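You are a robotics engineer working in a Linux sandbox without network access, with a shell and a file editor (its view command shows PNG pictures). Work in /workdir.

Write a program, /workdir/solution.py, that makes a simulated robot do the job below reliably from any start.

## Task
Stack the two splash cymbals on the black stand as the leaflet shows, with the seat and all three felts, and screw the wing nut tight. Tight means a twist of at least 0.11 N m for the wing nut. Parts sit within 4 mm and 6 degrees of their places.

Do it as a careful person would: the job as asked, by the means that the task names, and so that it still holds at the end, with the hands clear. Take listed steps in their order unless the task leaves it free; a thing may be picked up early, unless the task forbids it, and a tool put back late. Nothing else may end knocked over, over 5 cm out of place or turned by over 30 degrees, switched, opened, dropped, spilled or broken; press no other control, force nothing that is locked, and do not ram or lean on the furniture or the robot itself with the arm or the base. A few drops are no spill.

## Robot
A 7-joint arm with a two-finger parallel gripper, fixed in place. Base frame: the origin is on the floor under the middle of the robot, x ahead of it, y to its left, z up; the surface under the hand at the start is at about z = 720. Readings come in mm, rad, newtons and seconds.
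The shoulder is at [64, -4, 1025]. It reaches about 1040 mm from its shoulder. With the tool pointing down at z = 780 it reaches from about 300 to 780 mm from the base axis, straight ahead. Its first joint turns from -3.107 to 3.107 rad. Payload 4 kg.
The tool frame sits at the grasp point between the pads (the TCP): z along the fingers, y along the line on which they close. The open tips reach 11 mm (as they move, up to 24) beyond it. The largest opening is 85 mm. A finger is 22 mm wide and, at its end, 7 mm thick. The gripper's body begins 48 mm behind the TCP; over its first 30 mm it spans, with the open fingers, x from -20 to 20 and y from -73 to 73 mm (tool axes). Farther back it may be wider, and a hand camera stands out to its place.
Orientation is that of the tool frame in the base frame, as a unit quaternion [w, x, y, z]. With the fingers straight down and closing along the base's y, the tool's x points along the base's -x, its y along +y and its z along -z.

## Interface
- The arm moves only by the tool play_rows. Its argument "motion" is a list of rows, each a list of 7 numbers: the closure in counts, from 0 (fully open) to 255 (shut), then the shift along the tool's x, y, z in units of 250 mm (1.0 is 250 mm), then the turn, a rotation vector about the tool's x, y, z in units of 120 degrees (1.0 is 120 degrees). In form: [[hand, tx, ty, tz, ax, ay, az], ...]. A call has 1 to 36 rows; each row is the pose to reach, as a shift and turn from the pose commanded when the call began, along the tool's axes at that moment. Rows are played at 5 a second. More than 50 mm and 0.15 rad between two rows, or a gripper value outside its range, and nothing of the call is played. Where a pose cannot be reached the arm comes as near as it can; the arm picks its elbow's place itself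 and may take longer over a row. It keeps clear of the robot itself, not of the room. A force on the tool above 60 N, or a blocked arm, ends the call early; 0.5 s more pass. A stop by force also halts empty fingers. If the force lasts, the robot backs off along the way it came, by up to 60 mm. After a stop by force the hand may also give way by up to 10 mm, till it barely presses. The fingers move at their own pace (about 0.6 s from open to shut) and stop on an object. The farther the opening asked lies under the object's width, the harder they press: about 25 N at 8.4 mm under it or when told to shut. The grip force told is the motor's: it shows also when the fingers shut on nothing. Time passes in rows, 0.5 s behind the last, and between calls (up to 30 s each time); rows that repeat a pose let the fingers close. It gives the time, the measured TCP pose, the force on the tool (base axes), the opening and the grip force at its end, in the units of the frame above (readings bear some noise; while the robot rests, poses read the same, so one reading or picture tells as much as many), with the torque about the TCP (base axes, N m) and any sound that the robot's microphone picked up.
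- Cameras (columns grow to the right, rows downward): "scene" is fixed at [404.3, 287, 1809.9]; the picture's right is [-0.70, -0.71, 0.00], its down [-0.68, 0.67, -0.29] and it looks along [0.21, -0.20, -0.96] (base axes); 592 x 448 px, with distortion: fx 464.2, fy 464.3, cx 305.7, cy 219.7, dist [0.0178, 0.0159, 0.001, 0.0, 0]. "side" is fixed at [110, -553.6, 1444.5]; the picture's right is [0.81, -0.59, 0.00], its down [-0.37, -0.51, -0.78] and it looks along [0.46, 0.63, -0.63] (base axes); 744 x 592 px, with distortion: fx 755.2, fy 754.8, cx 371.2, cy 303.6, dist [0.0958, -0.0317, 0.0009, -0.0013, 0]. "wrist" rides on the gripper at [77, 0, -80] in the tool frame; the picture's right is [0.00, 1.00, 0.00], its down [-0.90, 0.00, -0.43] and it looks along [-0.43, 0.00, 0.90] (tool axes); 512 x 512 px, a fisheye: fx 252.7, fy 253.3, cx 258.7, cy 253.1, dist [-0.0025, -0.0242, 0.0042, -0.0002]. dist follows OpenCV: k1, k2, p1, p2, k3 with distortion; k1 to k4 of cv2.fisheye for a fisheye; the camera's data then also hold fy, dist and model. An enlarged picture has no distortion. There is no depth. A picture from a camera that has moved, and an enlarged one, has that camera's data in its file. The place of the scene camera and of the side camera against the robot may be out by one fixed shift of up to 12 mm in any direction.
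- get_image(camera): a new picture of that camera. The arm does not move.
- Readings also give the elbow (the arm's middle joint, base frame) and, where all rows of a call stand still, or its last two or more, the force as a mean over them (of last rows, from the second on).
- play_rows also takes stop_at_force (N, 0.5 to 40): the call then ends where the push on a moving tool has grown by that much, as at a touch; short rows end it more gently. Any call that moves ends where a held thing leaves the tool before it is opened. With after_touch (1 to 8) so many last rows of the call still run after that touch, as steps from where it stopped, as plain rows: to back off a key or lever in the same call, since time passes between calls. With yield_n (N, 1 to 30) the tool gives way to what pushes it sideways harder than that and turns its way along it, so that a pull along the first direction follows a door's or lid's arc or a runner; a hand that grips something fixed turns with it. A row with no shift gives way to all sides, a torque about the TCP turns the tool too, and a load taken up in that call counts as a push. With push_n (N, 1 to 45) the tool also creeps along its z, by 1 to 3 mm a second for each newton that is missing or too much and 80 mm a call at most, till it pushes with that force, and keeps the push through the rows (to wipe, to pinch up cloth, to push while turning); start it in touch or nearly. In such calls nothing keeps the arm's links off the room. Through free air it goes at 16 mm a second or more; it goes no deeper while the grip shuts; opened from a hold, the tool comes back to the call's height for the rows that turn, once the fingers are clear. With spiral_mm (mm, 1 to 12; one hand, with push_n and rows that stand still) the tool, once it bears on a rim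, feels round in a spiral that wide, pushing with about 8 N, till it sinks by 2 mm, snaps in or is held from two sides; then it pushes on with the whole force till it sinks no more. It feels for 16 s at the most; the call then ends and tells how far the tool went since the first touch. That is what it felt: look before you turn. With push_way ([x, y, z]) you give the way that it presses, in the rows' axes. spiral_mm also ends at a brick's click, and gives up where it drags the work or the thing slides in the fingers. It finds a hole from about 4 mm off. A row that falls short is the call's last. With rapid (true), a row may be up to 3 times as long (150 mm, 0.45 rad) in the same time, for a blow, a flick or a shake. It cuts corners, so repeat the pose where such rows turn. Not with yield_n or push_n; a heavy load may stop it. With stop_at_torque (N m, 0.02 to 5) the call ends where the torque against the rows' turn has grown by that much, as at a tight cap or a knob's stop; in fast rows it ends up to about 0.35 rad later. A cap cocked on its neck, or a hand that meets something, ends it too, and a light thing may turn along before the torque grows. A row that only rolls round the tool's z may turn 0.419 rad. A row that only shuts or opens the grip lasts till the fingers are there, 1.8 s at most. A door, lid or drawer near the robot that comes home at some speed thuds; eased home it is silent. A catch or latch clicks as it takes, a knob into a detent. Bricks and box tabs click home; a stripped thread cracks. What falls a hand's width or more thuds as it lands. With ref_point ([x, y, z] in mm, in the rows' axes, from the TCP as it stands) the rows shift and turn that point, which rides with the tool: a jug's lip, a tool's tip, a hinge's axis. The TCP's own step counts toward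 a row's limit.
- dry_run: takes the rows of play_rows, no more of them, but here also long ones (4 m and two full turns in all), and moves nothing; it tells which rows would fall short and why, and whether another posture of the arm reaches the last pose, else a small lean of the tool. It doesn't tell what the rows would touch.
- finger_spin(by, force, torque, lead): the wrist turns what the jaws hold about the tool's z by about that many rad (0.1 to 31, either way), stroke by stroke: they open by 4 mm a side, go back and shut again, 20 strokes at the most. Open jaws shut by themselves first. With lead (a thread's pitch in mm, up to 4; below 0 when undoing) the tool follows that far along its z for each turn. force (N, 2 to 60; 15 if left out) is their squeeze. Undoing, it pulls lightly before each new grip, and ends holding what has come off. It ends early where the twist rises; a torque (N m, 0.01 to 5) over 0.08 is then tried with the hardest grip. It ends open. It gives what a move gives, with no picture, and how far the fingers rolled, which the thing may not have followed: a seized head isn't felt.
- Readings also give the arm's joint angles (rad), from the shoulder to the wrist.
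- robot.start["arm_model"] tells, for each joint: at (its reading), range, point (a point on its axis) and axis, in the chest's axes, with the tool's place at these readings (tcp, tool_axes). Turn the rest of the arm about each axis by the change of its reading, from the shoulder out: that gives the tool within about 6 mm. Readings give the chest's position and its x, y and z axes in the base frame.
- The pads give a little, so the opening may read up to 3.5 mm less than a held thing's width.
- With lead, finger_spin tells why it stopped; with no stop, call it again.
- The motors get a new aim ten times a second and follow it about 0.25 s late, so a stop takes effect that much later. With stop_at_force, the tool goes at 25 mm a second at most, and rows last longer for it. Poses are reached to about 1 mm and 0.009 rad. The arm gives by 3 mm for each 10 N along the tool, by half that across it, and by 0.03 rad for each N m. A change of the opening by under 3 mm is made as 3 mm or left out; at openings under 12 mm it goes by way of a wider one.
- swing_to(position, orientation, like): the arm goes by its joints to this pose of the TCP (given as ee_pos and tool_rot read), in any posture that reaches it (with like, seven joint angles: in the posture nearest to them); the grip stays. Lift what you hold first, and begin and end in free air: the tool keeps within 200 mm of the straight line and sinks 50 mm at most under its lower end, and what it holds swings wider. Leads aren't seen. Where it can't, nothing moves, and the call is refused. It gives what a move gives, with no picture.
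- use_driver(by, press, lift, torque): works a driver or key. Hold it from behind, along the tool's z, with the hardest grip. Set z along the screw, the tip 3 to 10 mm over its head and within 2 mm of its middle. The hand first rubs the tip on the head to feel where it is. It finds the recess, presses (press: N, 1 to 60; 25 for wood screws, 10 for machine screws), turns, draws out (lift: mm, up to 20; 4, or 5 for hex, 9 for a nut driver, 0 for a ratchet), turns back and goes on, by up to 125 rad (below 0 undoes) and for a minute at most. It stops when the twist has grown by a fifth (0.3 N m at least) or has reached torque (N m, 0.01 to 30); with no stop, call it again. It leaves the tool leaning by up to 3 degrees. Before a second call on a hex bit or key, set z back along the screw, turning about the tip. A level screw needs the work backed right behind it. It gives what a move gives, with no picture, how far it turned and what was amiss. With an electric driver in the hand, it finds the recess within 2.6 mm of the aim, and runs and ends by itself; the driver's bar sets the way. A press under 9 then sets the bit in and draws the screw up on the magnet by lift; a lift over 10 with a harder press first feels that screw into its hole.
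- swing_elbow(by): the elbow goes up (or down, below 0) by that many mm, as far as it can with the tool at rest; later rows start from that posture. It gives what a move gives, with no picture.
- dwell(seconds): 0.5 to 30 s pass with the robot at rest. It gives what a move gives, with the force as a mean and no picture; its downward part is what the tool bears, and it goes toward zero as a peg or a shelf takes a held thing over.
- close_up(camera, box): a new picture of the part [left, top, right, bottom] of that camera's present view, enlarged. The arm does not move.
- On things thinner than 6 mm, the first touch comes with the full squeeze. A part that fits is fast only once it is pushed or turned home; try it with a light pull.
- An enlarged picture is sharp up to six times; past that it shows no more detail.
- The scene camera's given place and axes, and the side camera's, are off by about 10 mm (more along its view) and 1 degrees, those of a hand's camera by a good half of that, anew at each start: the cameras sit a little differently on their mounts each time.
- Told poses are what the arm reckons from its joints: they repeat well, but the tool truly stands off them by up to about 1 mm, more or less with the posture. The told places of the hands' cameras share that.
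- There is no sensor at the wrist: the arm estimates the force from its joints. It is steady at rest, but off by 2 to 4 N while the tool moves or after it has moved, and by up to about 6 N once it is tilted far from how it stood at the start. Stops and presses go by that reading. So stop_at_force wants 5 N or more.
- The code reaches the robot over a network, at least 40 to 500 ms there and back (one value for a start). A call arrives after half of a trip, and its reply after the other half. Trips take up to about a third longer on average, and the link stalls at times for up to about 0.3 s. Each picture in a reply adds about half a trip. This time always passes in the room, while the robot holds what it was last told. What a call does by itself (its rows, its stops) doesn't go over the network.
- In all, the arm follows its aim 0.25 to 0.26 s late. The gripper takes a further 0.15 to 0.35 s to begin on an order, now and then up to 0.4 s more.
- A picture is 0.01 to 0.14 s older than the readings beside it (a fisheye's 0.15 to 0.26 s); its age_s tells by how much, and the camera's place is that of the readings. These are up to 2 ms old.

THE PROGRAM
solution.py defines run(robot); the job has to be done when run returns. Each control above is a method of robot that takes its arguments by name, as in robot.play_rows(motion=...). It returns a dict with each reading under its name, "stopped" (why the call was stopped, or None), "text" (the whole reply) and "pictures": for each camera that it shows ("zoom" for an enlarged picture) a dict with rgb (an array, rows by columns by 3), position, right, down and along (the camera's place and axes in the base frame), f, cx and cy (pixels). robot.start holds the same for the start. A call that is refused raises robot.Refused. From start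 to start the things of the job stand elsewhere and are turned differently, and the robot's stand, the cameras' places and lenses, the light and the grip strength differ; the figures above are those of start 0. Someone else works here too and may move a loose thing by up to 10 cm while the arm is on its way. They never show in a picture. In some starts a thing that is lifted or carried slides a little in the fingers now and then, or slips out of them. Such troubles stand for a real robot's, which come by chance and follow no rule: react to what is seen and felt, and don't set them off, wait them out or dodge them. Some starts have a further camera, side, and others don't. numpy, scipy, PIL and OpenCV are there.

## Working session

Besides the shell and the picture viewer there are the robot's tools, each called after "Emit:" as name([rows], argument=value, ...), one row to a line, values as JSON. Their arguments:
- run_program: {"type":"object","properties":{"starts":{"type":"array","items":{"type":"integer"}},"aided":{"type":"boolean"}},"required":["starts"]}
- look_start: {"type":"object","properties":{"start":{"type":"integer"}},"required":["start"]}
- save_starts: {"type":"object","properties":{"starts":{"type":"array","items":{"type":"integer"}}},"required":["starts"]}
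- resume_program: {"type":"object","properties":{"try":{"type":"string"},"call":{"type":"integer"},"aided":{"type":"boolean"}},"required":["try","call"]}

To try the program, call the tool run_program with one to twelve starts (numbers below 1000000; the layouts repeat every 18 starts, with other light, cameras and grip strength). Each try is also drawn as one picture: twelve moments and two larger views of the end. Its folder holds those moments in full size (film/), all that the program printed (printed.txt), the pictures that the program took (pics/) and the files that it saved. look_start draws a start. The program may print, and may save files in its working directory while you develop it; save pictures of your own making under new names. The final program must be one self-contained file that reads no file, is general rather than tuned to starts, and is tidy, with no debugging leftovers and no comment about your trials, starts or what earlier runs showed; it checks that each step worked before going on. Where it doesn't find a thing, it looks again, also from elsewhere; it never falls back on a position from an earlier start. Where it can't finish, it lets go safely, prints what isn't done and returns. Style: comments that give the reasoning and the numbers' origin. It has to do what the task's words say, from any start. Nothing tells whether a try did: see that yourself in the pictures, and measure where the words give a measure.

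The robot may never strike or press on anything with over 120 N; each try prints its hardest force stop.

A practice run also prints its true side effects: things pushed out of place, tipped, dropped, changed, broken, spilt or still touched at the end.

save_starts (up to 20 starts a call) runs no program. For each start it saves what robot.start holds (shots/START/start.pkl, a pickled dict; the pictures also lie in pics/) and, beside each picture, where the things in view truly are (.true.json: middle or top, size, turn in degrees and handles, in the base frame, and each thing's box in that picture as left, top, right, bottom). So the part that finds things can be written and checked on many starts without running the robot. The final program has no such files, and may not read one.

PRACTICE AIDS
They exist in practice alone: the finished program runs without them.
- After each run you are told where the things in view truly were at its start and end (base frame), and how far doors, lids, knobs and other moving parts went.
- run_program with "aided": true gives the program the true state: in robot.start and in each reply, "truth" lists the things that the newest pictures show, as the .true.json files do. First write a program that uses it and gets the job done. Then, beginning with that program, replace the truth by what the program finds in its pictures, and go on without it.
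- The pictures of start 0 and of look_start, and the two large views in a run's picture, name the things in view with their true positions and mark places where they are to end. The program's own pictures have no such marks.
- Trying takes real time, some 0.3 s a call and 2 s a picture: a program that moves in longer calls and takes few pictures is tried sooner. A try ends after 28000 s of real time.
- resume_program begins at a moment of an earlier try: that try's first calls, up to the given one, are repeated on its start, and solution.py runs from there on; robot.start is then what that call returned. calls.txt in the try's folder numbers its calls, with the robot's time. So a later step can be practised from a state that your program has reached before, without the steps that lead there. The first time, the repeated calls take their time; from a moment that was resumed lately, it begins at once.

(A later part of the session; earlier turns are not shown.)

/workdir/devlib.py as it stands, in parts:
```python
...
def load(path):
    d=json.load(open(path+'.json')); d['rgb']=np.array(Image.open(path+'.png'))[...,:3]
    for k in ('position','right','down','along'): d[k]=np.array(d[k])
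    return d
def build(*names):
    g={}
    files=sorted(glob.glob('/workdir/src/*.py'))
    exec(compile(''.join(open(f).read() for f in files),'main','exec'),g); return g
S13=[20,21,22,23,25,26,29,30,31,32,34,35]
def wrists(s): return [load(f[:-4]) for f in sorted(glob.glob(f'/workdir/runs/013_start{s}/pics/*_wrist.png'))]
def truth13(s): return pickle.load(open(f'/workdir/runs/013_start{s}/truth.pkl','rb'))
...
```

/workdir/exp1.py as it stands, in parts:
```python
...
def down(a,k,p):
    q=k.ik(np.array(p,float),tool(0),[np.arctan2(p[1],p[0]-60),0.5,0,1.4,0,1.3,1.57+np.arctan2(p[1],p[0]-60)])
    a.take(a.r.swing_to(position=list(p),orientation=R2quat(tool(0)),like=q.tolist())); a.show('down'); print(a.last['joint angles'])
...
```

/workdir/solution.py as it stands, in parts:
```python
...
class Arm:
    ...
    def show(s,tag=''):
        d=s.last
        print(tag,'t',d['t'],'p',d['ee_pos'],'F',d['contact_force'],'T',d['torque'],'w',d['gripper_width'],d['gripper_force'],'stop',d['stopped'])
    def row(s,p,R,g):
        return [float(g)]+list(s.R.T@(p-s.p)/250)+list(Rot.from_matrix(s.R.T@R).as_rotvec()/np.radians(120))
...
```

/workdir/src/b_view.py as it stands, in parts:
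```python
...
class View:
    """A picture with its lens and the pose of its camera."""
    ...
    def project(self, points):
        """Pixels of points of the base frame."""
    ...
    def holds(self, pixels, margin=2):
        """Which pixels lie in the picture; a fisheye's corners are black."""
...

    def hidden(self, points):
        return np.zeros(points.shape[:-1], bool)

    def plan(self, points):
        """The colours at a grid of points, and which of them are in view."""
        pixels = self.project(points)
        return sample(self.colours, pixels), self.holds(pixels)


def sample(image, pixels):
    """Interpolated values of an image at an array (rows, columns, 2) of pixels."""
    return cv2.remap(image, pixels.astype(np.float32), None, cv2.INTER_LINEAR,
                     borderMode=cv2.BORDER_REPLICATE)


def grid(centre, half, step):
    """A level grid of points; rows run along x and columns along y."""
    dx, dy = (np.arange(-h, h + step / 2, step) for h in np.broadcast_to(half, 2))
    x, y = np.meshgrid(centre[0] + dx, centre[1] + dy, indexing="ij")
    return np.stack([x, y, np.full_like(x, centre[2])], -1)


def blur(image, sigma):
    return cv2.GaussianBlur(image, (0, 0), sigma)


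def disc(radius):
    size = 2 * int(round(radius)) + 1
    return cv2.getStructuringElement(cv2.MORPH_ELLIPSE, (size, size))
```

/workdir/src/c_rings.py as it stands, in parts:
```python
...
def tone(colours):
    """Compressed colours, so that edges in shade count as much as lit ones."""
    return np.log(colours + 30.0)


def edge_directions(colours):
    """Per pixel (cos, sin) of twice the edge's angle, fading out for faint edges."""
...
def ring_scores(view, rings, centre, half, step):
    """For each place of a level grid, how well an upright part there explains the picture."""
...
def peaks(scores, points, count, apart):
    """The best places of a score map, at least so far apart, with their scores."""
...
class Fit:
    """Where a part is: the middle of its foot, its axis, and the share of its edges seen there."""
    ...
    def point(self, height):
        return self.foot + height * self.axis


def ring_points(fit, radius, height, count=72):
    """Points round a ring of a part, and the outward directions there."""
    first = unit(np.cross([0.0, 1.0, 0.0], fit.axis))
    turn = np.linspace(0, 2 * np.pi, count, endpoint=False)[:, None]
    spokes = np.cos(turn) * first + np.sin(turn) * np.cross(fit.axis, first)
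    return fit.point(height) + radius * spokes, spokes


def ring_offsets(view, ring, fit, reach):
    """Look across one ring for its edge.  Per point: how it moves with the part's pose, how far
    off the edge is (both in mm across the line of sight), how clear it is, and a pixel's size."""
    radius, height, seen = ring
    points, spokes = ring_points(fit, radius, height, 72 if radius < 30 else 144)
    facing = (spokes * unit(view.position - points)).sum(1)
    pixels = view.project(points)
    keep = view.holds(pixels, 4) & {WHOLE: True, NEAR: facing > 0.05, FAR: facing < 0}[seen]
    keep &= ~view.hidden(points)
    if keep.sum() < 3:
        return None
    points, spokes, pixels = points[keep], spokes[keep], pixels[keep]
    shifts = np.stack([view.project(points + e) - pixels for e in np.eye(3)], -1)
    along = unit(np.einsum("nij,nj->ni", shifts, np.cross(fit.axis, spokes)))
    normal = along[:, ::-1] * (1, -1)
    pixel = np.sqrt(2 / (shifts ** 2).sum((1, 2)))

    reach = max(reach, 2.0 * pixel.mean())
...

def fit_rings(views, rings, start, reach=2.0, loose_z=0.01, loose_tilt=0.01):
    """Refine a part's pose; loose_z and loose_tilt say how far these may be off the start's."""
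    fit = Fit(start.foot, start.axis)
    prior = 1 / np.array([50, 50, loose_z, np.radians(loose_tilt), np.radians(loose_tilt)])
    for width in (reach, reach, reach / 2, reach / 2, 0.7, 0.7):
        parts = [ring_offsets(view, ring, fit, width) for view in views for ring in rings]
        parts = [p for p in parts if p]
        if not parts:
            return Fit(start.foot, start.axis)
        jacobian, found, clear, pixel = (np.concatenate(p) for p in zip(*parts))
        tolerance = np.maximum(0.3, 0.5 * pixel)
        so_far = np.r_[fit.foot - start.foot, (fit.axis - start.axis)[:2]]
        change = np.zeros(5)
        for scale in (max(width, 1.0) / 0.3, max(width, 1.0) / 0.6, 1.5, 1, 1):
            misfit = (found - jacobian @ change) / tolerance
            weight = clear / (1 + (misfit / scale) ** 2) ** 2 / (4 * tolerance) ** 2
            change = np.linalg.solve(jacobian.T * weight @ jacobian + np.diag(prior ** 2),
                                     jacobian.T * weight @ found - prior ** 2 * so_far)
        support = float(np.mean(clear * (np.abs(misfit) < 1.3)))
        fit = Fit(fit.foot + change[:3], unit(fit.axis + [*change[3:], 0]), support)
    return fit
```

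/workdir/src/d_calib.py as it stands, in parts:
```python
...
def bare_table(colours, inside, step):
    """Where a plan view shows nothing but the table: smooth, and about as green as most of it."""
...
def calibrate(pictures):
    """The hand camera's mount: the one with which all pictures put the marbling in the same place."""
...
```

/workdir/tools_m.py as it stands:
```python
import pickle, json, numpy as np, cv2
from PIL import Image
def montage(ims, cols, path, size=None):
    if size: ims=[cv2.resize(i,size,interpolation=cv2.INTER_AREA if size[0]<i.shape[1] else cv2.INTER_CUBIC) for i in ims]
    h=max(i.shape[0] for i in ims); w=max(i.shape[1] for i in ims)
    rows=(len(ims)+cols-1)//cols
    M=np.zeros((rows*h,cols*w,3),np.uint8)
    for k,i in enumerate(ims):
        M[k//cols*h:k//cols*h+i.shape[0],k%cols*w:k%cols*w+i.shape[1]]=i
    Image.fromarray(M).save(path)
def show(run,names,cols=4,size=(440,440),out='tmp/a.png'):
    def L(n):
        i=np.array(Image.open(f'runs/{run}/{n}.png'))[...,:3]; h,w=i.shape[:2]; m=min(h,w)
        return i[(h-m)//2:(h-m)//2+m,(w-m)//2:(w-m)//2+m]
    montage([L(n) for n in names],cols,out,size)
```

```bash
cd /workdir && cat > src/a_head.py <<'EOF'
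"""Stack two splash cymbals on their stand and tighten the wing nut.

The leaflet's order is: seat (disc down), felt, large cymbal (bell up), felt,
small cymbal (bell up), felt, wing nut.  Every part is a body of revolution, so
one routine finds them all: it fits their circular edges in the pictures.  A part
and the rod are measured in the same picture just before they meet, so that the
camera's errors and any slide in the fingers drop out.

Lengths are in mm and angles in degrees, unless a comment says otherwise.
"""
from dataclasses import dataclass

import cv2
import numpy as np
from scipy.optimize import least_squares
from scipy.spatial.transform import Rotation

UP = np.array([0.0, 0.0, 1.0])
TABLE = 720.0                   # height of the table top, from the task's text


class Trouble(Exception):
    """A step did not go as it should."""


def rot(axis, degrees):
    return Rotation.from_euler(axis, degrees, degrees=True).as_matrix()


def rotvec(vector):
    return Rotation.from_rotvec(vector).as_matrix()


def unit(vector):
    return vector / np.linalg.norm(vector, axis=-1, keepdims=True)


def at(place, z):
    return np.array([place[0], place[1], z], float)


def gap(a, b):
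    """Distance between two places, seen from above."""
    return float(np.hypot(a[0] - b[0], a[1] - b[1]))


def bearing(vector):
    return float(np.degrees(np.arctan2(vector[1], vector[0])))


def wrap(angle, period=360.0):
    return (angle + period / 2) % period - period / 2

EOF
cat > src/a_parts.py <<'EOF'

# ---------------------------------------------------------------- the parts
# All sizes were measured in enlarged pictures.  Heights count from a part's foot, the face
# that it rests on; a cymbal's foot is the underside of its bell.

WHOLE, NEAR = "whole", "near half"


@dataclass(frozen=True)
class Part:
    name: str
    rings: tuple                # circular edges: (radius, height, how much of it shows)
    solids: tuple               # cylinders that enclose it: (radius, from, to)
    rise: float = 0.0           # how much higher the next part lies on the stack
    width: float = 0.0          # where the jaws take it
    opening: float = 0.0        # of the jaws, to go round it
    squeeze: float = 0.0        # opening asked, to hold it
    tips: float = 0.0           # height of the finger tips when they hold it

    @property
    def radius(self):
        return max(radius for radius, _, _ in self.solids)


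STAND = Part("stand", ((69.7, 9.0, WHOLE), (12.4, 85.0, WHOLE)),
             ((70, 0, 12), (40, 0, 20), (13, 0, 85), (6, 0, 151)), rise=85.0)
ROD_TIP = ((3.15, 0.0, WHOLE),)
ROD_TOP = TABLE + 151.0
SLEEVE_TOP = TABLE + 131.0      # of the seat, once it is on the stand
PITCH = 1.25                    # of the rod's thread
REST = Part("rest", (), ((50, 0, 15), (17, 0, 70), (6, 0, 80)), rise=69.6)

SEAT = Part("seat", ((20.0, 8.0, WHOLE), (6.25, 46.0, WHOLE), (4.55, 46.0, WHOLE), (20.0, 0.0, NEAR)),
            ((20, 0, 8), (6.5, 0, 46)), rise=8.0, width=12.5, opening=36, squeeze=0, tips=20)
# A felt is held lightly: squashed, its hole no longer passes the seat's sleeve.
FELT = Part("felt", ((19.0, 12.7, WHOLE), (7.5, 12.7, WHOLE), (19.0, 0.0, NEAR)),
            ((19, 0, 13),), rise=12.7, width=38, opening=54, squeeze=31, tips=2.5)
NUT = Part("wing nut", ((10.55, 17.0, WHOLE), (4.3, 17.0, WHOLE)),
           ((11, 0, 17), (26, 4, 25)), width=22, opening=46, squeeze=0, tips=3.0)
LARGE = Part("large cymbal", ((100.0, -21.0, WHOLE), (7.5, 1.3, WHOLE)),
             ((100, -22, -17), (75, -18, -13), (39, -14, 2)), rise=1.5)
SMALL = Part("small cymbal", ((76.0, -18.0, WHOLE), (7.5, 1.3, WHOLE)),
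             ((76, -19, -13), (39, -14, 2)), rise=1.5)
ORDER = (SEAT, FELT, LARGE, FELT, SMALL, FELT, NUT)

EOF
python3 - <<'EOF'
s=open('/workdir/src/c_rings.py').read()
s=s.replace('''    keep = view.holds(pixels, 4) & {WHOLE: True, NEAR: facing > 0.05, FAR: facing < 0}[seen]
    keep &= ~view.hidden(points)
''','''    keep = view.holds(pixels, 4) & ((seen == WHOLE) | (facing > 0.05))
''')
s=s.replace('''def fit_rings(views, rings, start, reach=2.0, loose_z=0.01, loose_tilt=0.01):
    """Refine a part's pose; loose_z and loose_tilt say how far these may be off the start's."""
    fit = Fit(start.foot, start.axis)
    prior = 1 / np.array([50, 50, loose_z, np.radians(loose_tilt), np.radians(loose_tilt)])
''','''def fit_rings(views, rings, start, reach=2.0, sideways=50.0, height=0.01, tilt=0.01):
    """Refine a part's pose; sideways, height and tilt say how far it may be off the start's."""
    fit = Fit(start.foot, start.axis)
    prior = 1 / np.array([sideways, sideways, height, np.radians(tilt), np.radians(tilt)])
''')
s+='''
def find(view, rings, guess, search, **freedom):
    """The best fit of a part that stands about upright, within a search distance of a guess."""
    step = min(2.0, min(radius for radius, _, _ in rings) / 6)
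    scores, points = ring_scores(view, rings, guess.foot, search, step)
    fits = [fit_rings([view], rings, Fit(place, guess.axis), max(1.0, 1.5 * step), **freedom)
            for place, _ in peaks(scores, points, 3, 4 * step)]
    return max(fits, key=lambda fit: fit.support)


def wing_bearing(view, nut):
    """The direction of the nut's wings, by the edges that run outward 14 to 24 mm from its axis."""
    points = grid(nut.point(22.0), 28, 0.5)
    cosine, sine = edge_directions(view.plan(points)[0])
    x, y = np.moveaxis(points[..., :2] - nut.point(22.0)[:2], -1, 0)
    scores = []
    for angle in np.radians(np.arange(0, 180, 2)):
        along = x * np.cos(angle) + y * np.sin(angle)
        across = y * np.cos(angle) - x * np.sin(angle)
        outward = -cosine * np.cos(2 * angle) - sine * np.sin(2 * angle)
        weight = np.exp(-((np.abs(across) - 2.75) / 2.0) ** 2) * (np.abs(np.abs(along) - 19) < 5)
        wings = [max((outward * weight)[side * along > 0].sum(), 0) for side in (1, -1)]
        scores.append(np.sqrt(wings).sum())
    return 2.0 * int(np.argmax(scores))


def redness(view, fit, radius, height):
    """How much redder than green a ring of a part is: about 1 for felt, 0 for grey things."""
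    shade = tone(view.plan(ring_points(fit, radius, height)[0][None])[0])
    return float(np.median(shade[..., 0] - shade[..., 1]))

'''
open('/workdir/src/c_rings.py','w').write(s)
s=open('/workdir/src/b_view.py').read()
s=s.replace('''    def hidden(self, points):
        return np.zeros(points.shape[:-1], bool)

''','')
open('/workdir/src/b_view.py','w').write(s)
EOF
cat > src/e_arm.py <<'EOF'

# ---------------------------------------------------------------- poses and reach

class Pose:
    """A place of the TCP and the tool's axes there."""

    def __init__(self, position, axes):
        self.position, self.axes = np.array(position, float), np.array(axes, float)

    def moved(self, shift):
        return Pose(self.position + shift, self.axes)

    def back(self, distance):
        return self.moved(-distance * self.axes[:, 2])

    def lifted(self, z):
        return Pose(at(self.position, z), self.axes)

    def rolled(self, degrees):
        return Pose(self.position, self.axes @ rot("z", degrees))

    def outside(self, points):
        """Points of the tool frame, in the base frame."""
        return points @ self.axes.T + self.position

    def inside(self, points):
        return (points - self.position) @ self.axes

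    def steps(self, goal, pace=40.0, turn=7.5):
        """Evenly spaced poses on the straight way to a goal, which is the last of them."""
        shift = goal.position - self.position
        spin = Rotation.from_matrix(self.axes.T @ goal.axes).as_rotvec()
        count = int(max(np.linalg.norm(shift) / pace, np.degrees(np.linalg.norm(spin)) / turn)) + 1
        shares = np.arange(1, count + 1)[:, None] / count
        return [Pose(self.position + k * shift, self.axes @ r) for k, r in zip(shares, rotvec(shares * spin))]


def from_above(yaw, lean=0.0, roll=180.0):
    """Fingers down, leaning toward yaw; with roll 180 the camera is on the side of yaw."""
    return rot("z", yaw) @ rot("y", 180 - lean) @ rot("z", roll)


def from_aside(yaw, pitch, flip):
    """Fingers toward yaw and pitched down, one above the other; flip 1 has the camera on the left."""
    return rot("z", yaw) @ rot("y", pitch) @ np.array([[0, 0, 1], [flip, 0, 0], [0, flip, 0]])


# The arm, after robot.start["arm_model"]: shoulder, link lengths, and joint ranges (rad) less
# a margin.  The plans keep the elbow straight above the line from shoulder to wrist.
SHOULDER = np.array([60.0, 0.0, 1025.0])
UPPER_ARM, FOREARM, HAND = 420.8, 314.4, 309.5
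JOINTS_FROM = np.array([-2.0, -1.5, -1.0, 0.3, -2.8, -1.92, -2.8])
JOINTS_TO = np.array([2.0, 2.0, 1.0, 2.44, 2.8, 1.92, 2.8])


def posture(poses):
    """Joint angles for each pose; the wrist bends down for grips from above, else up."""
    axes = np.array([p.axes for p in poses])
    wrist = np.array([p.position for p in poses]) - HAND * axes[:, :, 2] - SHOULDER
    swing = np.arctan2(wrist[:, 1], wrist[:, 0])
    cosine = ((wrist ** 2).sum(1) - UPPER_ARM ** 2 - FOREARM ** 2) / (2 * UPPER_ARM * FOREARM)
    elbow = np.arccos(np.clip(cosine, -1, 1))
    lift = (np.arctan2(np.hypot(wrist[:, 0], wrist[:, 1]), wrist[:, 2])
            - np.arctan2(FOREARM * np.sin(elbow), UPPER_ARM + FOREARM * np.cos(elbow)))
    forearm = Rotation.from_euler("ZY", np.column_stack([swing, lift + elbow])).as_matrix()
    rest = forearm.transpose(0, 2, 1) @ axes
    bend = np.where(axes[:, 2, 2] < -0.5, 1.0, -1.0)
    return np.column_stack([
        swing, lift, 0 * lift, elbow, -np.arctan2(bend * rest[:, 1, 2], bend * rest[:, 0, 2]),
        bend * np.arccos(np.clip(rest[:, 2, 2], -1, 1)),
        np.arctan2(bend * rest[:, 2, 1], bend * rest[:, 2, 0])])


def joint_margin(poses):
    """How far (rad) the joints stay inside their ranges at these poses; below 0 they don't."""
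    joints = posture(poses)
    return float(np.minimum(joints - JOINTS_FROM, JOINTS_TO - joints).min())


def swing_path(start, goal):
    """The poses that the tool passes when the joints turn evenly from one pose to another."""
    path = []
    for q in np.linspace(*posture([start, goal]), 14):
        upper, fore = (Rotation.from_euler("ZY", [q[0], a]).as_matrix() for a in (q[1], q[1] + q[3]))
        axes = fore @ Rotation.from_euler("ZYZ", [-q[4], q[5], np.pi - q[6]]).as_matrix()
        path.append(Pose(SHOULDER + UPPER_ARM * upper[:, 2] + FOREARM * fore[:, 2] + HAND * axes[:, 2], axes))
    return path


def tip_reach(opening):
    """How far the finger tips stand beyond the TCP: 24 when shut, 11 when wide open."""
    return 24.0 - 13.0 * (opening / 85.0) ** 3


def hand_points(opening):
    """Points on the hand's surface in the tool frame, from the task's text and pictures of it."""
    half, tip, knuckle = opening / 2, tip_reach(opening), min(62 + 0.17 * opening, 73)
    outline = np.array([(11, half, tip - 37), (11, half, tip), (11, half + 7, tip), (11, half + 12.5, tip - 7),
                        (11, half + 12.5, tip - 37), (14, min(half + 32, 73), tip - 51), (20, knuckle, -62),
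                        (20, knuckle, -80), (30, 40, -100)])
    edge = np.concatenate([np.linspace(a, b, 5) for a, b in zip(outline, outline[1:])])
    points = [edge * (x, y, 1) for x in (-1, -0.33, 0.33, 1) for y in (-1, 1)]
    boxes = (((-20, -37, -60), (20, 37, -48)), ((40, -15, -117), (98, 15, -84)),     # palm, camera
             ((-54, -17, -121), (-34, 17, -84)), ((20, -45, -165), (80, 45, -138)))  # plug, wrist module
    for low, high in boxes:
        points.append(np.stack(np.meshgrid(*np.linspace(low, high, 4).T), -1).reshape(-1, 3))
    points += [ring_points(Fit([0, 0, z]), 46, 0, 12)[0] for z in range(-350, -90, 25)]
    return np.concatenate(points)


def part_points(part, fit):
    return np.concatenate([ring_points(fit, radius, height, 12 if radius < 30 else 36)[0]
                           for radius, *heights in part.solids for height in heights])


# ---------------------------------------------------------------- the robot

class Arm:
    """Motion in absolute poses, on top of the robot's relative rows."""

    def __init__(self, robot):
        self.robot = robot
        self.opening = 85.0
        self.read(robot.start)

    def read(self, reply):
        w, x, y, z = reply["tool_rot"]
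        self.reply = reply
        self.pose = self.aim = Pose(reply["ee_pos"], Rotation.from_quat([x, y, z, w]).as_matrix())

    def play(self, poses, openings=None, **limits):
        """Pass through poses, a row each.  Tells whether a touch that was asked for stopped it."""
        openings = np.broadcast_to(self.opening if openings is None else openings, len(poses))
        for first in range(0, len(poses), 36):
            batch, start = poses[first:first + 36], self.aim
            rows = [[255 * (1 - opening / 85), *start.inside(pose.position) / 250,
                     *Rotation.from_matrix(start.axes.T @ pose.axes).as_rotvec(degrees=True) / 120]
                    for pose, opening in zip(batch, openings[first:])]
            self.opening = float(openings[first + len(batch) - 1])
            self.read(self.robot.play_rows(motion=np.round(rows, 5).tolist(), **limits))
            if self.reply["stopped"]:
                if limits:
                    return True
                raise Trouble(f"the arm stopped: {self.reply['stopped']}")
            if "push_n" in limits:
                continue
            miss = self.pose.position - batch[-1].position
            if np.linalg.norm(miss) > 8:
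                raise Trouble("the arm fell short of its pose")
            # Rows count from the commanded pose, which readings show only through a scatter.
            twist = Rotation.from_matrix(batch[-1].axes.T @ self.pose.axes).as_rotvec()
            self.aim = Pose(batch[-1].position + 0.25 * miss, batch[-1].axes @ rotvec(0.25 * twist))
        return False

    def move(self, *goals, pace=40.0, opening=None):
        """Go through free air; a last row at rest lets the arm settle for a picture."""
        path = [self.aim]
        for goal in goals:
            path += path[-1].steps(goal, pace)
        self.play(path[1:] + path[-1:], opening)

    def feel(self, goal, force=6.0, pace=5.0):
        """Go slowly; tells whether something was met on the way."""
        return self.play(self.aim.steps(goal, pace), stop_at_force=force)

    def grip(self, opening):
        self.play([self.aim] * 4, opening)

    def swing(self, goal):
        x, y, z, w = Rotation.from_matrix(goal.axes).as_quat().tolist()
        self.read(self.robot.swing_to(position=goal.position.tolist(), orientation=[w, x, y, z],
                                      like=posture([goal])[0].tolist()))
        if self.reply["stopped"]:
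            raise Trouble(f"the arm stopped: {self.reply['stopped']}")

    @property
    def width(self):
        return self.reply["gripper_width"]

    @property
    def twist(self):
        """Torque against a clockwise turn (N m); it bears an offset, so only its changes count."""
        return self.reply["torque"][2]


class Eyes:
    """Pictures from the hand camera and the scene camera, with their corrections."""

    def __init__(self, robot, arm):
        self.robot, self.arm, self.home = robot, arm, arm.pose
        self.mount = {"wrist": np.zeros(6), "scene": np.zeros(6)}

    def wide(self, camera="wrist"):
        return View(self.robot.get_image(camera=camera)["pictures"][camera], self.mount[camera])

    def close(self, spots, radius, camera="wrist"):
        """An enlarged picture that takes in everything within a radius of some spots."""
        lens = View(self.robot.start["pictures"][camera], self.mount[camera])
        points = np.concatenate([ring_points(Fit(spot), radius, 0, 16)[0] for spot in np.atleast_2d(spots)])
        if camera == "wrist":
            points = self.home.outside(self.arm.pose.inside(points))
        pixels = lens.project(points)
        size = np.array(lens.colours.shape[1::-1])
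        half = np.maximum(np.ptp(pixels, axis=0) / 2, size / 14)     # sharp up to six times
        middle = np.clip((pixels.max(0) + pixels.min(0)) / 2, size / 14, size * 13 / 14)
        box = np.r_[np.maximum(middle - half, 0), np.minimum(middle + half, size)]
        reply = self.robot.close_up(camera=camera, box=[int(round(v)) for v in box])
        return View(reply["pictures"]["zoom"], self.mount[camera])

EOF
cat > t5.py <<'EOF'
from devlib import *
g=build(); globals().update(g)
P=[Pose([400,0,1060],from_above(0,25)),Pose([540,-60,930],from_above(0,0,90)),Pose([540,60,930],from_above(0,0,270)),Pose([560,300,940],from_aside(10,4.7,1)),Pose([560,300,940],from_aside(-20,4.7,-1))]
print(posture(P))
import exp_post
for p in P: print(exp_post.posture(p.position,p.axes,p.axes[2,2]<-.5))
for a in swing_path(P[0],P[3]): print(a.position, a.axes[:,2])
print(np.abs(swing_path(P[0],P[3])[-1].axes-P[3].axes).max(), hand_points(50).shape)
EOF
(echo "from lib0 import *"; sed -n 1,9p exp.py) > exp_post.py; python3 t5.py
```

```text
[[ 0.   -0.22 -0.    2.1  -0.    0.83  0.  ]
 [-0.12  0.52  0.    1.56 -0.    1.07  1.7 ]
 [ 0.12  0.52  0.    1.56  0.    1.07 -1.7 ]
 [ 0.9   0.92  0.    2.28 -0.72 -1.54  1.53]
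 [ 1.09  0.98  0.    1.81 -1.48 -1.45 -1.22]]Traceback (most recent call last):
  File "/workdir/t5.py", line 5, in <module>
    import exp_post
  File "/workdir/exp_post.py", line 10
    def run(robot):
                   ^
IndentationError: expected an indented block after function definition on line 10
```

```bash
cd /workdir && (echo "from lib0 import *"; sed -n 1,8p exp.py) > exp_post.py; python3 t5.py; grep -h -i "nut\|stand" runs/01[0-2]_start0/printed.txt | tail -5; ls runs
```

```text
[[ 0.   -0.22 -0.    2.1  -0.    0.83  0.  ]
 [-0.12  0.52  0.    1.56 -0.    1.07  1.7 ]
 [ 0.12  0.52  0.    1.56  0.    1.07 -1.7 ]
 [ 0.9   0.92  0.    2.28 -0.72 -1.54  1.53]
 [ 1.09  0.98  0.    1.81 -1.48 -1.45 -1.22]]
[ 0.   -0.22  0.    2.1   0.    0.83  0.  ]
[-0.12  0.52  0.    1.56  0.    1.07  1.7 ]
[ 0.12  0.52  0.    1.56  0.    1.07 -1.7 ]
[ 0.9   0.92  0.    2.28 -0.72 -1.54  1.53]
[ 1.09  0.98  0.    1.81 -1.48 -1.45 -1.22]
[ 400.    0. 1060.] [ 0.42  0.   -0.91]
[ 445.41   37.01 1047.87] [ 0.49  0.07 -0.87]
[ 484.51   74.48 1035.76] [ 0.55  0.13 -0.83]
[ 517.55  110.74 1023.42] [ 0.6   0.17 -0.78]
[ 544.82  144.51 1010.64] [ 0.66  0.21 -0.73]
[566.62 174.88 997.42] [ 0.7   0.23 -0.67]
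[583.16 201.33 983.97] [ 0.75  0.24 -0.62]
[594.62 223.67 970.78] [ 0.79  0.23 -0.56]
[601.13 242.05 958.56] [ 0.84  0.22 -0.5 ]
[602.78 256.96 948.16] [ 0.88  0.2  -0.43]
[599.59 269.14 940.49] [ 0.91  0.18 -0.36]
[591.53 279.59 936.3 ] [ 0.95  0.17 -0.28]
[578.44 289.49 936.1 ] [ 0.97  0.16 -0.18]
[560. 300. 940.] [ 0.98  0.17 -0.08]
3.3306690738754696e-16 (708, 3)
    wing nut [690.0, 80.0, 867.0] tilt 0 yaw 66.0 [855.0, 880.0]
    cymbal stand [690.0, 80.0, 795.0] tilt 0 yaw -90.0 [720.0, 871.0]
    wing nut [690.0, 80.0, 867.0] tilt 0 yaw -115.0 [854.0, 879.0]
    cymbal stand [690.0, 80.0, 795.0] tilt 0 yaw -96.0 [720.0, 871.0]
    wing nut [690.0, 80.0, 867.0] tilt 0 yaw 153.0 [854.0, 879.0]
002_start0
003_start0
004_start0
005_start0
006_start0
007_start0
008_start0
009_start0
010_start0
011_start0
012_start0
013_start20
013_start21
013_start22
013_start23
013_start25
013_start26
013_start29
013_start30
013_start31
013_start32
013_start34
013_start35
```

```bash
cd /workdir && python3 - <<'EOF'
s=open('src/c_rings.py').read()
i=s.index('def redness')
s=s[:i]+'''def ring_tone(view, fit, radius, height):
    """The typical red, green and blue tone round a ring of a part."""
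    return np.median(tone(view.plan(ring_points(fit, radius, height)[0][None])[0][0]), axis=0)


def is_red(view, fit):
    """Felt is about 0.8 redder than green in tone, grey things about 0."""
    red, green, blue = ring_tone(view, fit, 13.0, 12.7)
    return red - green > 0.35 and green - blue < 0.25

'''
open('src/c_rings.py','w').write(s)
EOF
cat > src/f_bench.py <<'EOF'

# ---------------------------------------------------------------- what stands where

@dataclass(eq=False)
class Thing:
    part: Part
    fit: Fit
    wings: float = 0.0          # the nut's direction


def cylinders(part, foot):
    return [(foot[0], foot[1], radius, foot[2] + low, foot[2] + high) for radius, low, high in part.solids]


class Bench:
    """The things on the table, as last seen."""

    MAP_STEP = 2.0
    LEAFLET_TOP = TABLE + 275.0

    def __init__(self, eyes):
        self.eyes = eyes
        self.stand = None       # place of the rod
        self.stack = []         # the parts that are on it
        self.things = []        # the parts that are not, the cymbals on their rests included
        self.rests = {}
        self.points = grid(*WORK, self.MAP_STEP)
        self.seen = np.zeros(self.points.shape[:2], bool)
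        self.bare = np.zeros_like(self.seen)
        self.to_wall = np.full(self.seen.shape, 500, np.float32)
        self.to_edge = np.full(self.seen.shape, 500, np.float32)

    def every(self, part):
        return [thing for thing in self.things if thing.part is part]

    def level(self, count=None):
        """Height of the foot of the part that follows so many on the stack; by default, of the next."""
        return TABLE + STAND.rise + sum(part.rise for part in self.stack[:count])

    def solids(self, without=None):
        found = [c for rest in self.rests.values() for c in cylinders(REST, rest)]
        found += [c for thing in self.things if thing is not without for c in cylinders(thing.part, thing.fit.foot)]
        if self.stand is not None:
            found += cylinders(STAND, self.stand)
            found += [c for k, part in enumerate(self.stack) for c in cylinders(part, at(self.stand, self.level(k)))]
        return np.reshape(found, (-1, 5))

    def lookup(self, chart, points):
        cells = (points[..., 1::-1] - self.points[0, 0, 1::-1]) / self.MAP_STEP
        return sample(chart, cells.reshape(1, -1, 2))[0]

    def room(self, poses, body, without=None):
        """The least distance between points that ride with the tool and anything on the table."""
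        points = np.concatenate([pose.outside(body) for pose in poses])
        if points[:, 2].min() < TABLE + 1:
            return -99.0
        points = points[points[:, 2] < self.LEAFLET_TOP][:32000]
        if not len(points):
            return 99.0
        least = min(99.0, float(self.lookup(self.to_wall, points).min()))
        points = points[points[:, 2] < ROD_TOP + 40]
        for x, y, radius, low, high in self.solids(without) if len(points) else ():
            beside = np.hypot(points[:, 0] - x, points[:, 1] - y) - radius
            least = min(least, np.maximum(beside, np.abs(points[:, 2] - (low + high) / 2) - (high - low) / 2).min())
        return float(least)

    def covered(self, view, margin):
        """Which table points the known things and the hand hide from a camera."""
        cover = np.zeros(self.seen.shape, np.uint8)
        spots = [(at((x, y), z), radius) for x, y, radius, low, high in self.solids()
                 for z in np.linspace(low, high, int((high - low) / 8) + 2)]
        if view.picture.get("model") == "fisheye":
            fingers = hand_points(self.eyes.arm.opening)
            spots += [(point, 2.0) for point in self.eyes.arm.pose.outside(fingers[fingers[:, 2] > -30])]
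        for spot, radius in spots:
            scale = (view.position[2] - TABLE) / max(view.position[2] - spot[2], 20)
            cell = (view.position + scale * (spot - view.position) - self.points[0, 0]) / self.MAP_STEP
            cv2.circle(cover, (int(cell[1]), int(cell[0])), int((scale * radius + margin) / self.MAP_STEP), 1, -1)
        return cover > 0

    def update(self, view):
        """Take in a wide picture: follow the things that have moved and add those that are new."""
        colours, inside = view.plan(self.points)
        bare = bare_table(colours, inside, self.MAP_STEP)
        share = cv2.blur(bare.astype(np.float32), (11, 11))
        self.things = [thing for thing in self.things
                       if self.lookup(share, self.shown_at(view, thing.fit.point(10)))[0] < 0.8]
        self.find_stand(view)
        for cymbal in (LARGE, SMALL):
            if cymbal not in self.stack:
                self.find_cymbal(view, cymbal)
        self.chart(view, bare, inside)
        self.find_felts(view)
        self.find_grey_parts(view, colours, bare, inside)

    @staticmethod
    def shown_at(view, point):
        """The table point that lies behind a point, seen from a camera."""
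        return view.position + (point - view.position) * (view.position[2] - TABLE) / (view.position[2] - point[2])

    def outlines(self, view, ring, z, count):
        scores, points = ring_scores(view, [ring], at(WORK[0], z), WORK[1], 3.0)
        return [(Fit(place), score) for place, score in peaks(scores, points, count, 15)]

    def find_stand(self, view):
        """By its dark base, or by the large cymbal once that covers it."""
        part, z = (LARGE, self.level(ORDER.index(LARGE))) if LARGE in self.stack else (STAND, TABLE)
        for fit, score in self.outlines(view, part.rings[0], z, 6):
            darker = np.mean(ring_tone(view, fit, 85, 0) - ring_tone(view, fit, 55, 12))
            if score < 0.35 or (part is STAND and darker < 0.2):
                continue
            fit = find(self.eyes.close(fit.point(part.rings[0][1]), part.radius + 15), part.rings[:1], fit, 6)
            if fit.support > 0.45:
                self.stand = at(fit.foot, TABLE)
                return

    def find_cymbal(self, view, part):
        for fit, score in self.outlines(view, part.rings[0], TABLE + REST.rise, 1):
            red, _, blue = ring_tone(view, fit, 0.7 * part.radius, -15)
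            fit = fit_rings([view], part.rings[:1], fit, 4.0)
            if score > 0.55 and red - blue > 0.1:
                self.things = [thing for thing in self.things if thing.part is not part] + [Thing(part, fit)]
                self.rests[part] = at(fit.foot, TABLE)

    def chart(self, view, bare, inside):
        """What is neither bare table nor a known thing, and is large, counts as tall: the leaflet."""
        self.seen |= inside & ~self.covered(view, 10)
        self.bare |= cv2.morphologyEx(bare.astype(np.uint8), cv2.MORPH_OPEN, disc(4)) > 0
        _, labels, sizes, _ = cv2.connectedComponentsWithStats(self.bare.astype(np.uint8))
        top = np.argwhere(labels == 1 + sizes[1:, cv2.CC_STAT_AREA].argmax())[:, ::-1]
        table = np.zeros(self.seen.shape, np.uint8)
        cv2.fillConvexPoly(table, cv2.boxPoints(cv2.minAreaRect(top.astype(np.float32))).astype(np.int32), 1)
        self.to_edge = cv2.distanceTransform(table, cv2.DIST_L2, 5) * self.MAP_STEP
        walls = (self.seen & ~self.bare & (self.to_edge > 30)).astype(np.uint8)
        walls = cv2.morphologyEx(walls, cv2.MORPH_OPEN, disc(40 / self.MAP_STEP))
        self.to_wall = np.minimum(cv2.distanceTransform(1 - walls, cv2.DIST_L2, 5) * self.MAP_STEP, 500)

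    def is_open_table(self, place):
        return self.lookup(self.to_wall, place)[0] > 5 and self.lookup(self.to_edge, place)[0] > 10

    def note(self, thing):
        self.things = [old for old in self.things if old.part is not thing.part
                       or (thing.part is FELT and gap(old.fit.foot, thing.fit.foot) > 30)] + [thing]

    def find_felts(self, view):
        scores, points = ring_scores(view, FELT.rings, *WORK, 1.5)
        stacked = [at(self.stand, self.level(k) + 10) for k in range(len(self.stack)) if self.stand is not None]
        for place, score in peaks(scores, points, 6, 25):
            fit = Fit(place)
            on_stack = any(gap(self.shown_at(view, spot), self.shown_at(view, fit.point(10))) < 25 for spot in stacked)
            if score > 0.6 and is_red(view, fit) and self.is_open_table(place) and not on_stack:
                self.note(Thing(FELT, fit_rings([view], FELT.rings, fit)))

    def find_grey_parts(self, view, colours, bare, inside):
        """The seat and the nut are too small for a wide picture: enlarge each unexplained speck."""
        missing = [part for part in (SEAT, NUT) if part not in self.stack and not self.every(part)]
        shade = tone(colours)
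        sharp = np.linalg.norm(blur(shade, 0.7) - blur(shade, 3.0), axis=-1)
        open_table = inside & ~self.covered(view, 8) & (self.to_wall > 8) & (self.to_edge > 15)
        specks = blur(sharp * (open_table & ~bare), 5.0)
        for place, strength in peaks(specks, self.points, 6, 45):
            if not missing or strength < 0.015:
                break
            close = self.eyes.close(place, 50)
            fits = [Thing(part, find(close, part.rings, Fit(place), 30)) for part in missing]
            best = max(fits, key=lambda thing: thing.fit.support)
            if best.fit.support > 0.55 and not is_red(close, best.fit):
                best.wings = wing_bearing(close, best.fit)
                self.note(best)
                missing.remove(best.part)

    def free_spot(self, near):
        """The closest place with room all round for the hand, in easy reach."""
        points = self.points[::5, ::5].reshape(-1, 3)
        space = np.minimum(self.lookup(self.to_wall, points), self.lookup(self.to_edge, points) + 30)
        for x, y, radius, _, _ in self.solids():
            space = np.minimum(space, np.hypot(points[:, 0] - x, points[:, 1] - y) - radius)
        reach = np.linalg.norm(points[:, :2] - SHOULDER[:2], axis=1)
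        cost = np.linalg.norm(points - near, axis=1) - 20 * np.minimum(space, 75)
        return points[np.where((reach > 360) & (reach < 640), cost, np.inf).argmin()]

EOF
cat > src/g_job.py <<'EOF'

# ---------------------------------------------------------------- the job

TRAVEL = ROD_TOP + 65.0         # a TCP height at which a held seat still passes over the rod
# From the first pose the hand camera looks straight down on the whole table; the next two
# are a half turn apart, which shows how the camera is mounted.  The rest look behind things.
OVERLOOK = Pose([400, 0, 1060], from_above(0, 25))
MOUNT_LOOKS = (Pose([520, -60, 940], from_above(90)), Pose([520, 60, 940], from_above(-90)))
FAR_LOOKS = (Pose([660, -180, 1020], from_above(-15, 25)), Pose([620, 220, 1020], from_above(20, 25)),
             Pose([360, -200, 1000], from_above(-35, 15)), Pose([360, 200, 1000], from_above(35, 15)))
BOW = 7.3                       # slope of a cymbal near its rim


class Job:
    def __init__(self, robot):
        self.robot = robot
        self.arm = Arm(robot)
        self.eyes = Eyes(robot, self.arm)
        self.bench = Bench(self.eyes)
        self.load = None        # the thing in the jaws, with its fit in the tool frame

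    # ------------------------------------------------------------ getting about

    def body(self, opening=None):
        points = hand_points(self.arm.opening if opening is None else opening)
        return np.concatenate([points, part_points(self.load.part, self.load.fit)]) if self.load else points

    def held(self):
        """The load's fit in the base frame."""
        return Fit(self.arm.pose.outside(self.load.fit.foot), self.arm.pose.axes @ self.load.fit.axis)

    def hold(self, part, fit):
        pose = self.arm.pose
        self.load = Thing(part, Fit(pose.inside(fit.foot), fit.axis @ pose.axes))

    def travel(self, goal, opening=None):
        """Go to a pose above the things, by a detour where the straight way is blocked."""
        start, body = self.arm.aim, self.body(opening)
        needed = min(15, self.bench.room([start], body) - 2, self.bench.room([goal], body) - 2)
        way = start.steps(goal, 10, 2)
        middle = way[len(way) // 2]
        detours = [[middle.moved([-pull, 0, rise]).rolled(roll)] for pull in (0, 70, 140, 210)
                   for rise in (0, 70) for roll in (0, 180)]
        for stops in [[]] + detours:
            path = [start]
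            for stop in stops + [goal]:
                path += path[-1].steps(stop, 25, 12)
            if joint_margin(path) > min(0, joint_margin([start])) - 0.05 and self.bench.room(path, body) > needed:
                return self.arm.move(*stops, goal, opening=opening)
        raise Trouble("no free way for the hand")

    def overlook(self):
        if self.arm.pose.axes[2, 2] > -0.5:
            self.arm.swing(OVERLOOK)
        self.travel(OVERLOOK, 85)
        self.bench.update(self.eyes.wide())

    def prepare(self):
        """Look the table over and learn how the hand camera is mounted."""
        self.arm.swing(OVERLOOK)
        views = [self.eyes.wide()]
        self.bench.update(views[0])
        for pose in MOUNT_LOOKS:
            self.travel(pose)
            views.append(self.eyes.wide())
        self.eyes.mount["wrist"] = calibrate([view.picture for view in views])[0]
        self.bench = Bench(self.eyes)
        self.bench.update(View(views[-1].picture, self.eyes.mount["wrist"]))
        self.overlook()

    def lacking(self):
        counts = {part: ORDER.count(part) - self.bench.stack.count(part) for part in ORDER}
        missing = [part for part, count in counts.items() if len(self.bench.every(part)) < count]
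        return missing + [STAND] * (self.bench.stand is None)

    def search(self):
        """Look from other places for as long as something is not found."""
        looks = list(FAR_LOOKS) if self.lacking() else []
        while looks and self.lacking():
            self.travel(looks.pop(0))
            self.bench.update(self.eyes.wide())

    # ------------------------------------------------------------ the small parts

    def plan_grip(self, thing):
        """The most upright grip with room for the hand, as (lean, room, pose)."""
        part = thing.part
        body = hand_points(part.opening)
        for lean in (0, 15, 25, 35, 45, 52):
            # The grip's middle lies 6 mm up the pads; a leaning finger's corner reaches lower.
            height = part.tips + 11 * np.sin(np.radians(lean)) + 6 * np.cos(np.radians(lean))
            yaws = np.arange(0, 360, 10)
            if part is NUT:     # the wings have to stay between the jaws
                offsets = (0,) if lean == 0 else (0, -15, 15, -30, 30)
                yaws = [thing.wings + offset + half for offset in offsets for half in (0, 180)]
            options = []
            for yaw in yaws:
                for roll in (180, 0) if lean else (180,):
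                    pose = Pose(thing.fit.point(height), from_above(yaw, lean, roll)).back(tip_reach(part.width) - 6)
                    path = [pose.back(d) for d in np.linspace(0, self.way_up(pose), 14)]
                    margin = joint_margin(path)
                    if margin < (0 if lean else -0.0):
                        continue
                    carried = part_points(part, Fit(pose.inside(thing.fit.foot), pose.axes[2]))
                    room = min(self.bench.room(path, body, thing), self.bench.room(path[1:], carried, thing) + 3)
                    options.append((min(room, 15) - 2 * abs(posture([pose])[0, 6]), room, pose))
            options = [option for option in options if option[1] > 5]
            if options:
                return (lean, *max(options, key=lambda option: option[0])[1:])
        return None

    @staticmethod
    def way_up(pose):
        return (TRAVEL - pose.position[2]) / -pose.axes[2, 2]

    def sight(self, thing, search):
        """Find a small part afresh near where it was."""
        view = self.eyes.close(thing.fit.point(15), thing.part.radius + search + 8)
        fit = find(view, thing.part.rings, thing.fit, search)
        if fit.support < 0.45 or is_red(view, fit) != (thing.part is FELT):
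            self.bench.things.remove(thing)
            raise Trouble(f"the {thing.part.name} is no longer where it was")
        shift, thing.fit = fit.foot - thing.fit.foot, fit
        if thing.part is NUT:
            thing.wings = wing_bearing(view, fit)
        return shift

    def pick(self, thing, pose):
        part, arm, wings = thing.part, self.arm, thing.wings
        self.travel(pose.back(self.way_up(pose)), part.opening)
        arm.move(pose.back(55))
        shift = self.sight(thing, 14)
        if np.linalg.norm(shift) > 6 or abs(wrap(thing.wings - wings, 180)) > 14:
            raise Trouble(f"the {part.name} has moved")
        pose = pose.moved(shift)
        arm.move(pose.back(32))
        if arm.feel(pose, 8):
            raise Trouble(f"the fingers met something beside the {part.name}")
        if np.linalg.norm(self.sight(thing, 6)) > 3.5:
            raise Trouble(f"the {part.name} has moved")
        arm.grip(part.squeeze)
        if not part.width - 8 < arm.width < part.width + 3:
            raise Trouble(f"the jaws missed the {part.name}")
        self.bench.things.remove(thing)
        self.hold(part, thing.fit)
        self.load.fit.foot[1] = 0.0         # the jaws have centred it
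        arm.move(pose.back(12), pose.back(self.way_up(pose)), pace=30)

    def holding_pose(self, foot, yaw):
        """The pose that has the load upright with its foot at a place, and the tool turned to a yaw."""
        axis = self.held().axis
        axes = rotvec(np.cross(axis, UP) / max(np.sinc(np.arccos(min(axis[2], 1)) / np.pi), 0.1)) @ self.arm.pose.axes
        axes = rot("z", yaw - bearing(np.cross(axes[:, 1], -UP))) @ axes
        return Pose(foot - axes @ self.load.fit.foot, axes)

    def plan_yaw(self, foot, rise, wrist=0.0):
        """The yaw with most room for bringing the load down to a place, near a wrist angle (rad)."""
        body, options = hand_points(self.load.part.opening), []
        for yaw in range(0, 360, 10):
            pose = self.holding_pose(foot, yaw)
            path = [pose.moved(z * UP) for z in np.linspace(0, rise, 6)]
            if joint_margin(path) > 0:
                wide = body[body[:, 2] < -20]       # the finger tips are meant to come close
                options.append((min(self.bench.room(path, wide), 20) - 4 * abs(posture([pose])[0, 6] - wrist), yaw))
        if not options:
            raise Trouble("the place is out of reach")
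        return max(options)[1]

    def put_down(self, near=None):
        """Stand the load on a free spot of the table."""
        part, arm = self.load.part, self.arm
        spot = self.bench.free_spot(at(arm.pose.position if near is None else near, TABLE))
        pose = self.holding_pose(spot, self.plan_yaw(spot, 150))
        self.travel(pose.lifted(TRAVEL))
        arm.move(pose.moved(15 * UP))
        arm.feel(pose.moved(0.3 * UP))
        self.let_go(part.opening)
        arm.move(arm.aim.lifted(TRAVEL))

    def let_go(self, opening):
        self.arm.grip(opening)
        self.load = None

    def take(self, part):
        """Get one such part into an upright grip; one that is hard to get at is first moved nearer."""
        for _ in range(2):
            plans = [(plan, thing) for thing in self.bench.every(part) for plan in [self.plan_grip(thing)] if plan]
            if not plans:
                raise Trouble(f"no {part.name} is in sight and in reach")
            # Taking the one closest to the robot first clears the way to the cymbals.
            (lean, _, pose), thing = min(plans, key=lambda item: (item[0][0], item[1].fit.foot[0]))
            self.pick(thing, pose)
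            if lean == 0:
                return
            self.put_down()
            self.overlook()
        raise Trouble(f"the {part.name} can't be taken upright")

    def find_rod(self, view, search=6.0, part=None):
        """The rod's tip, found by way of the uppermost part or of one that should lie on that."""
        stack = self.bench.stack
        z = self.bench.level() if part else self.bench.level(len(stack) - 1) if stack else TABLE
        part = part or (stack[-1] if stack else STAND)
        below = find(view, part.rings, Fit(at(self.bench.stand, z)), search, tilt=2.0 if stack else 0.01)
        return find(view, ROD_TIP, Fit(at(below.foot, ROD_TOP)), 2.0), below

    def line_up(self, yaw):
        """Hover over the rod and measure it and the load in one picture.  Gives the rod's tip."""
        part = self.load.part
        for _ in range(3):
            # With 50 mm between them the hand camera sees the tip past the load.
            self.travel(self.holding_pose(at(self.bench.stand, ROD_TOP + 50), yaw))
            expected = self.held()
            view = self.eyes.close([expected.point(part.solids[-1][2]), expected.foot,
                                    at(self.bench.stand, self.bench.level())], 25)
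            tip, below = self.find_rod(view)
            if tip.support < 0.4 or below.support < 0.25:
                raise Trouble("the rod is not where it was")
            self.bench.stand = at(tip.foot, TABLE)
            fit = find(view, part.rings, expected, 6, height=1.0, tilt=4.0)
            if fit.support < 0.35:
                raise Trouble(f"the {part.name} is not in the fingers as it was")
            self.hold(part, fit)
            if fit.tilt < 3:
                return tip.foot
        raise Trouble(f"the {part.name} won't stay upright")

    def thread(self, part):
        """Put the held seat, felt or nut over the rod."""
        arm, level = self.arm, self.bench.level()
        # The nut starts with the wrist wound back, so that it gets most of a turn in one go.
        yaw = self.plan_yaw(at(self.bench.stand, level), ROD_TOP + 50 - level, 2.6 if part is NUT else 0.0)
        tip = self.line_up(yaw)
        over = Pose(tip - arm.pose.axes @ self.load.fit.foot, arm.pose.axes) if self.held().tilt < 1.5 \
            else self.holding_pose(tip, yaw)
        arm.move(over.moved(5 * UP))
        # The nut's thread stops it 5.5 mm down the rod.
        depth = 8.0 if part is NUT else ROD_TOP - level - 0.5
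        touched = arm.feel(over.moved(-depth * UP))
        if touched and self.held().foot[2] > ROD_TOP - 3:
            arm.play([arm.aim] * 2, push_n=8, spiral_mm=4)
            if self.held().foot[2] > ROD_TOP - 3.5:
                raise Trouble(f"the {part.name} does not go onto the rod")
            if part is not NUT:
                arm.feel(arm.aim.moved((level + 0.5 - self.held().foot[2]) * UP))
        if part is NUT:
            self.turn(self.held().foot, np.degrees(posture([arm.aim])[0, 6] + 2.6), push_n=5)
        self.let_go(60 if part is NUT else part.opening)
        arm.move(arm.aim.lifted(TRAVEL))

    # ------------------------------------------------------------ the cymbals

    @staticmethod
    def pinch(part, foot, yaw, tilt, flip):
        """The pose that holds a cymbal by its rim, the near side raised by a tilt, and the cymbal's fit."""
        lean = rot("z", yaw) @ rot("y", tilt)
        rim = foot + lean @ [-part.radius, 0, part.rings[0][1] - 0.5]
        # The pads reach 19 mm in from the rim.
        return Pose(rim, from_aside(yaw, tilt - BOW, flip)).back(tip_reach(0) - 19), Fit(foot, lean[:, 2])

    def plan_cymbal(self, thing):
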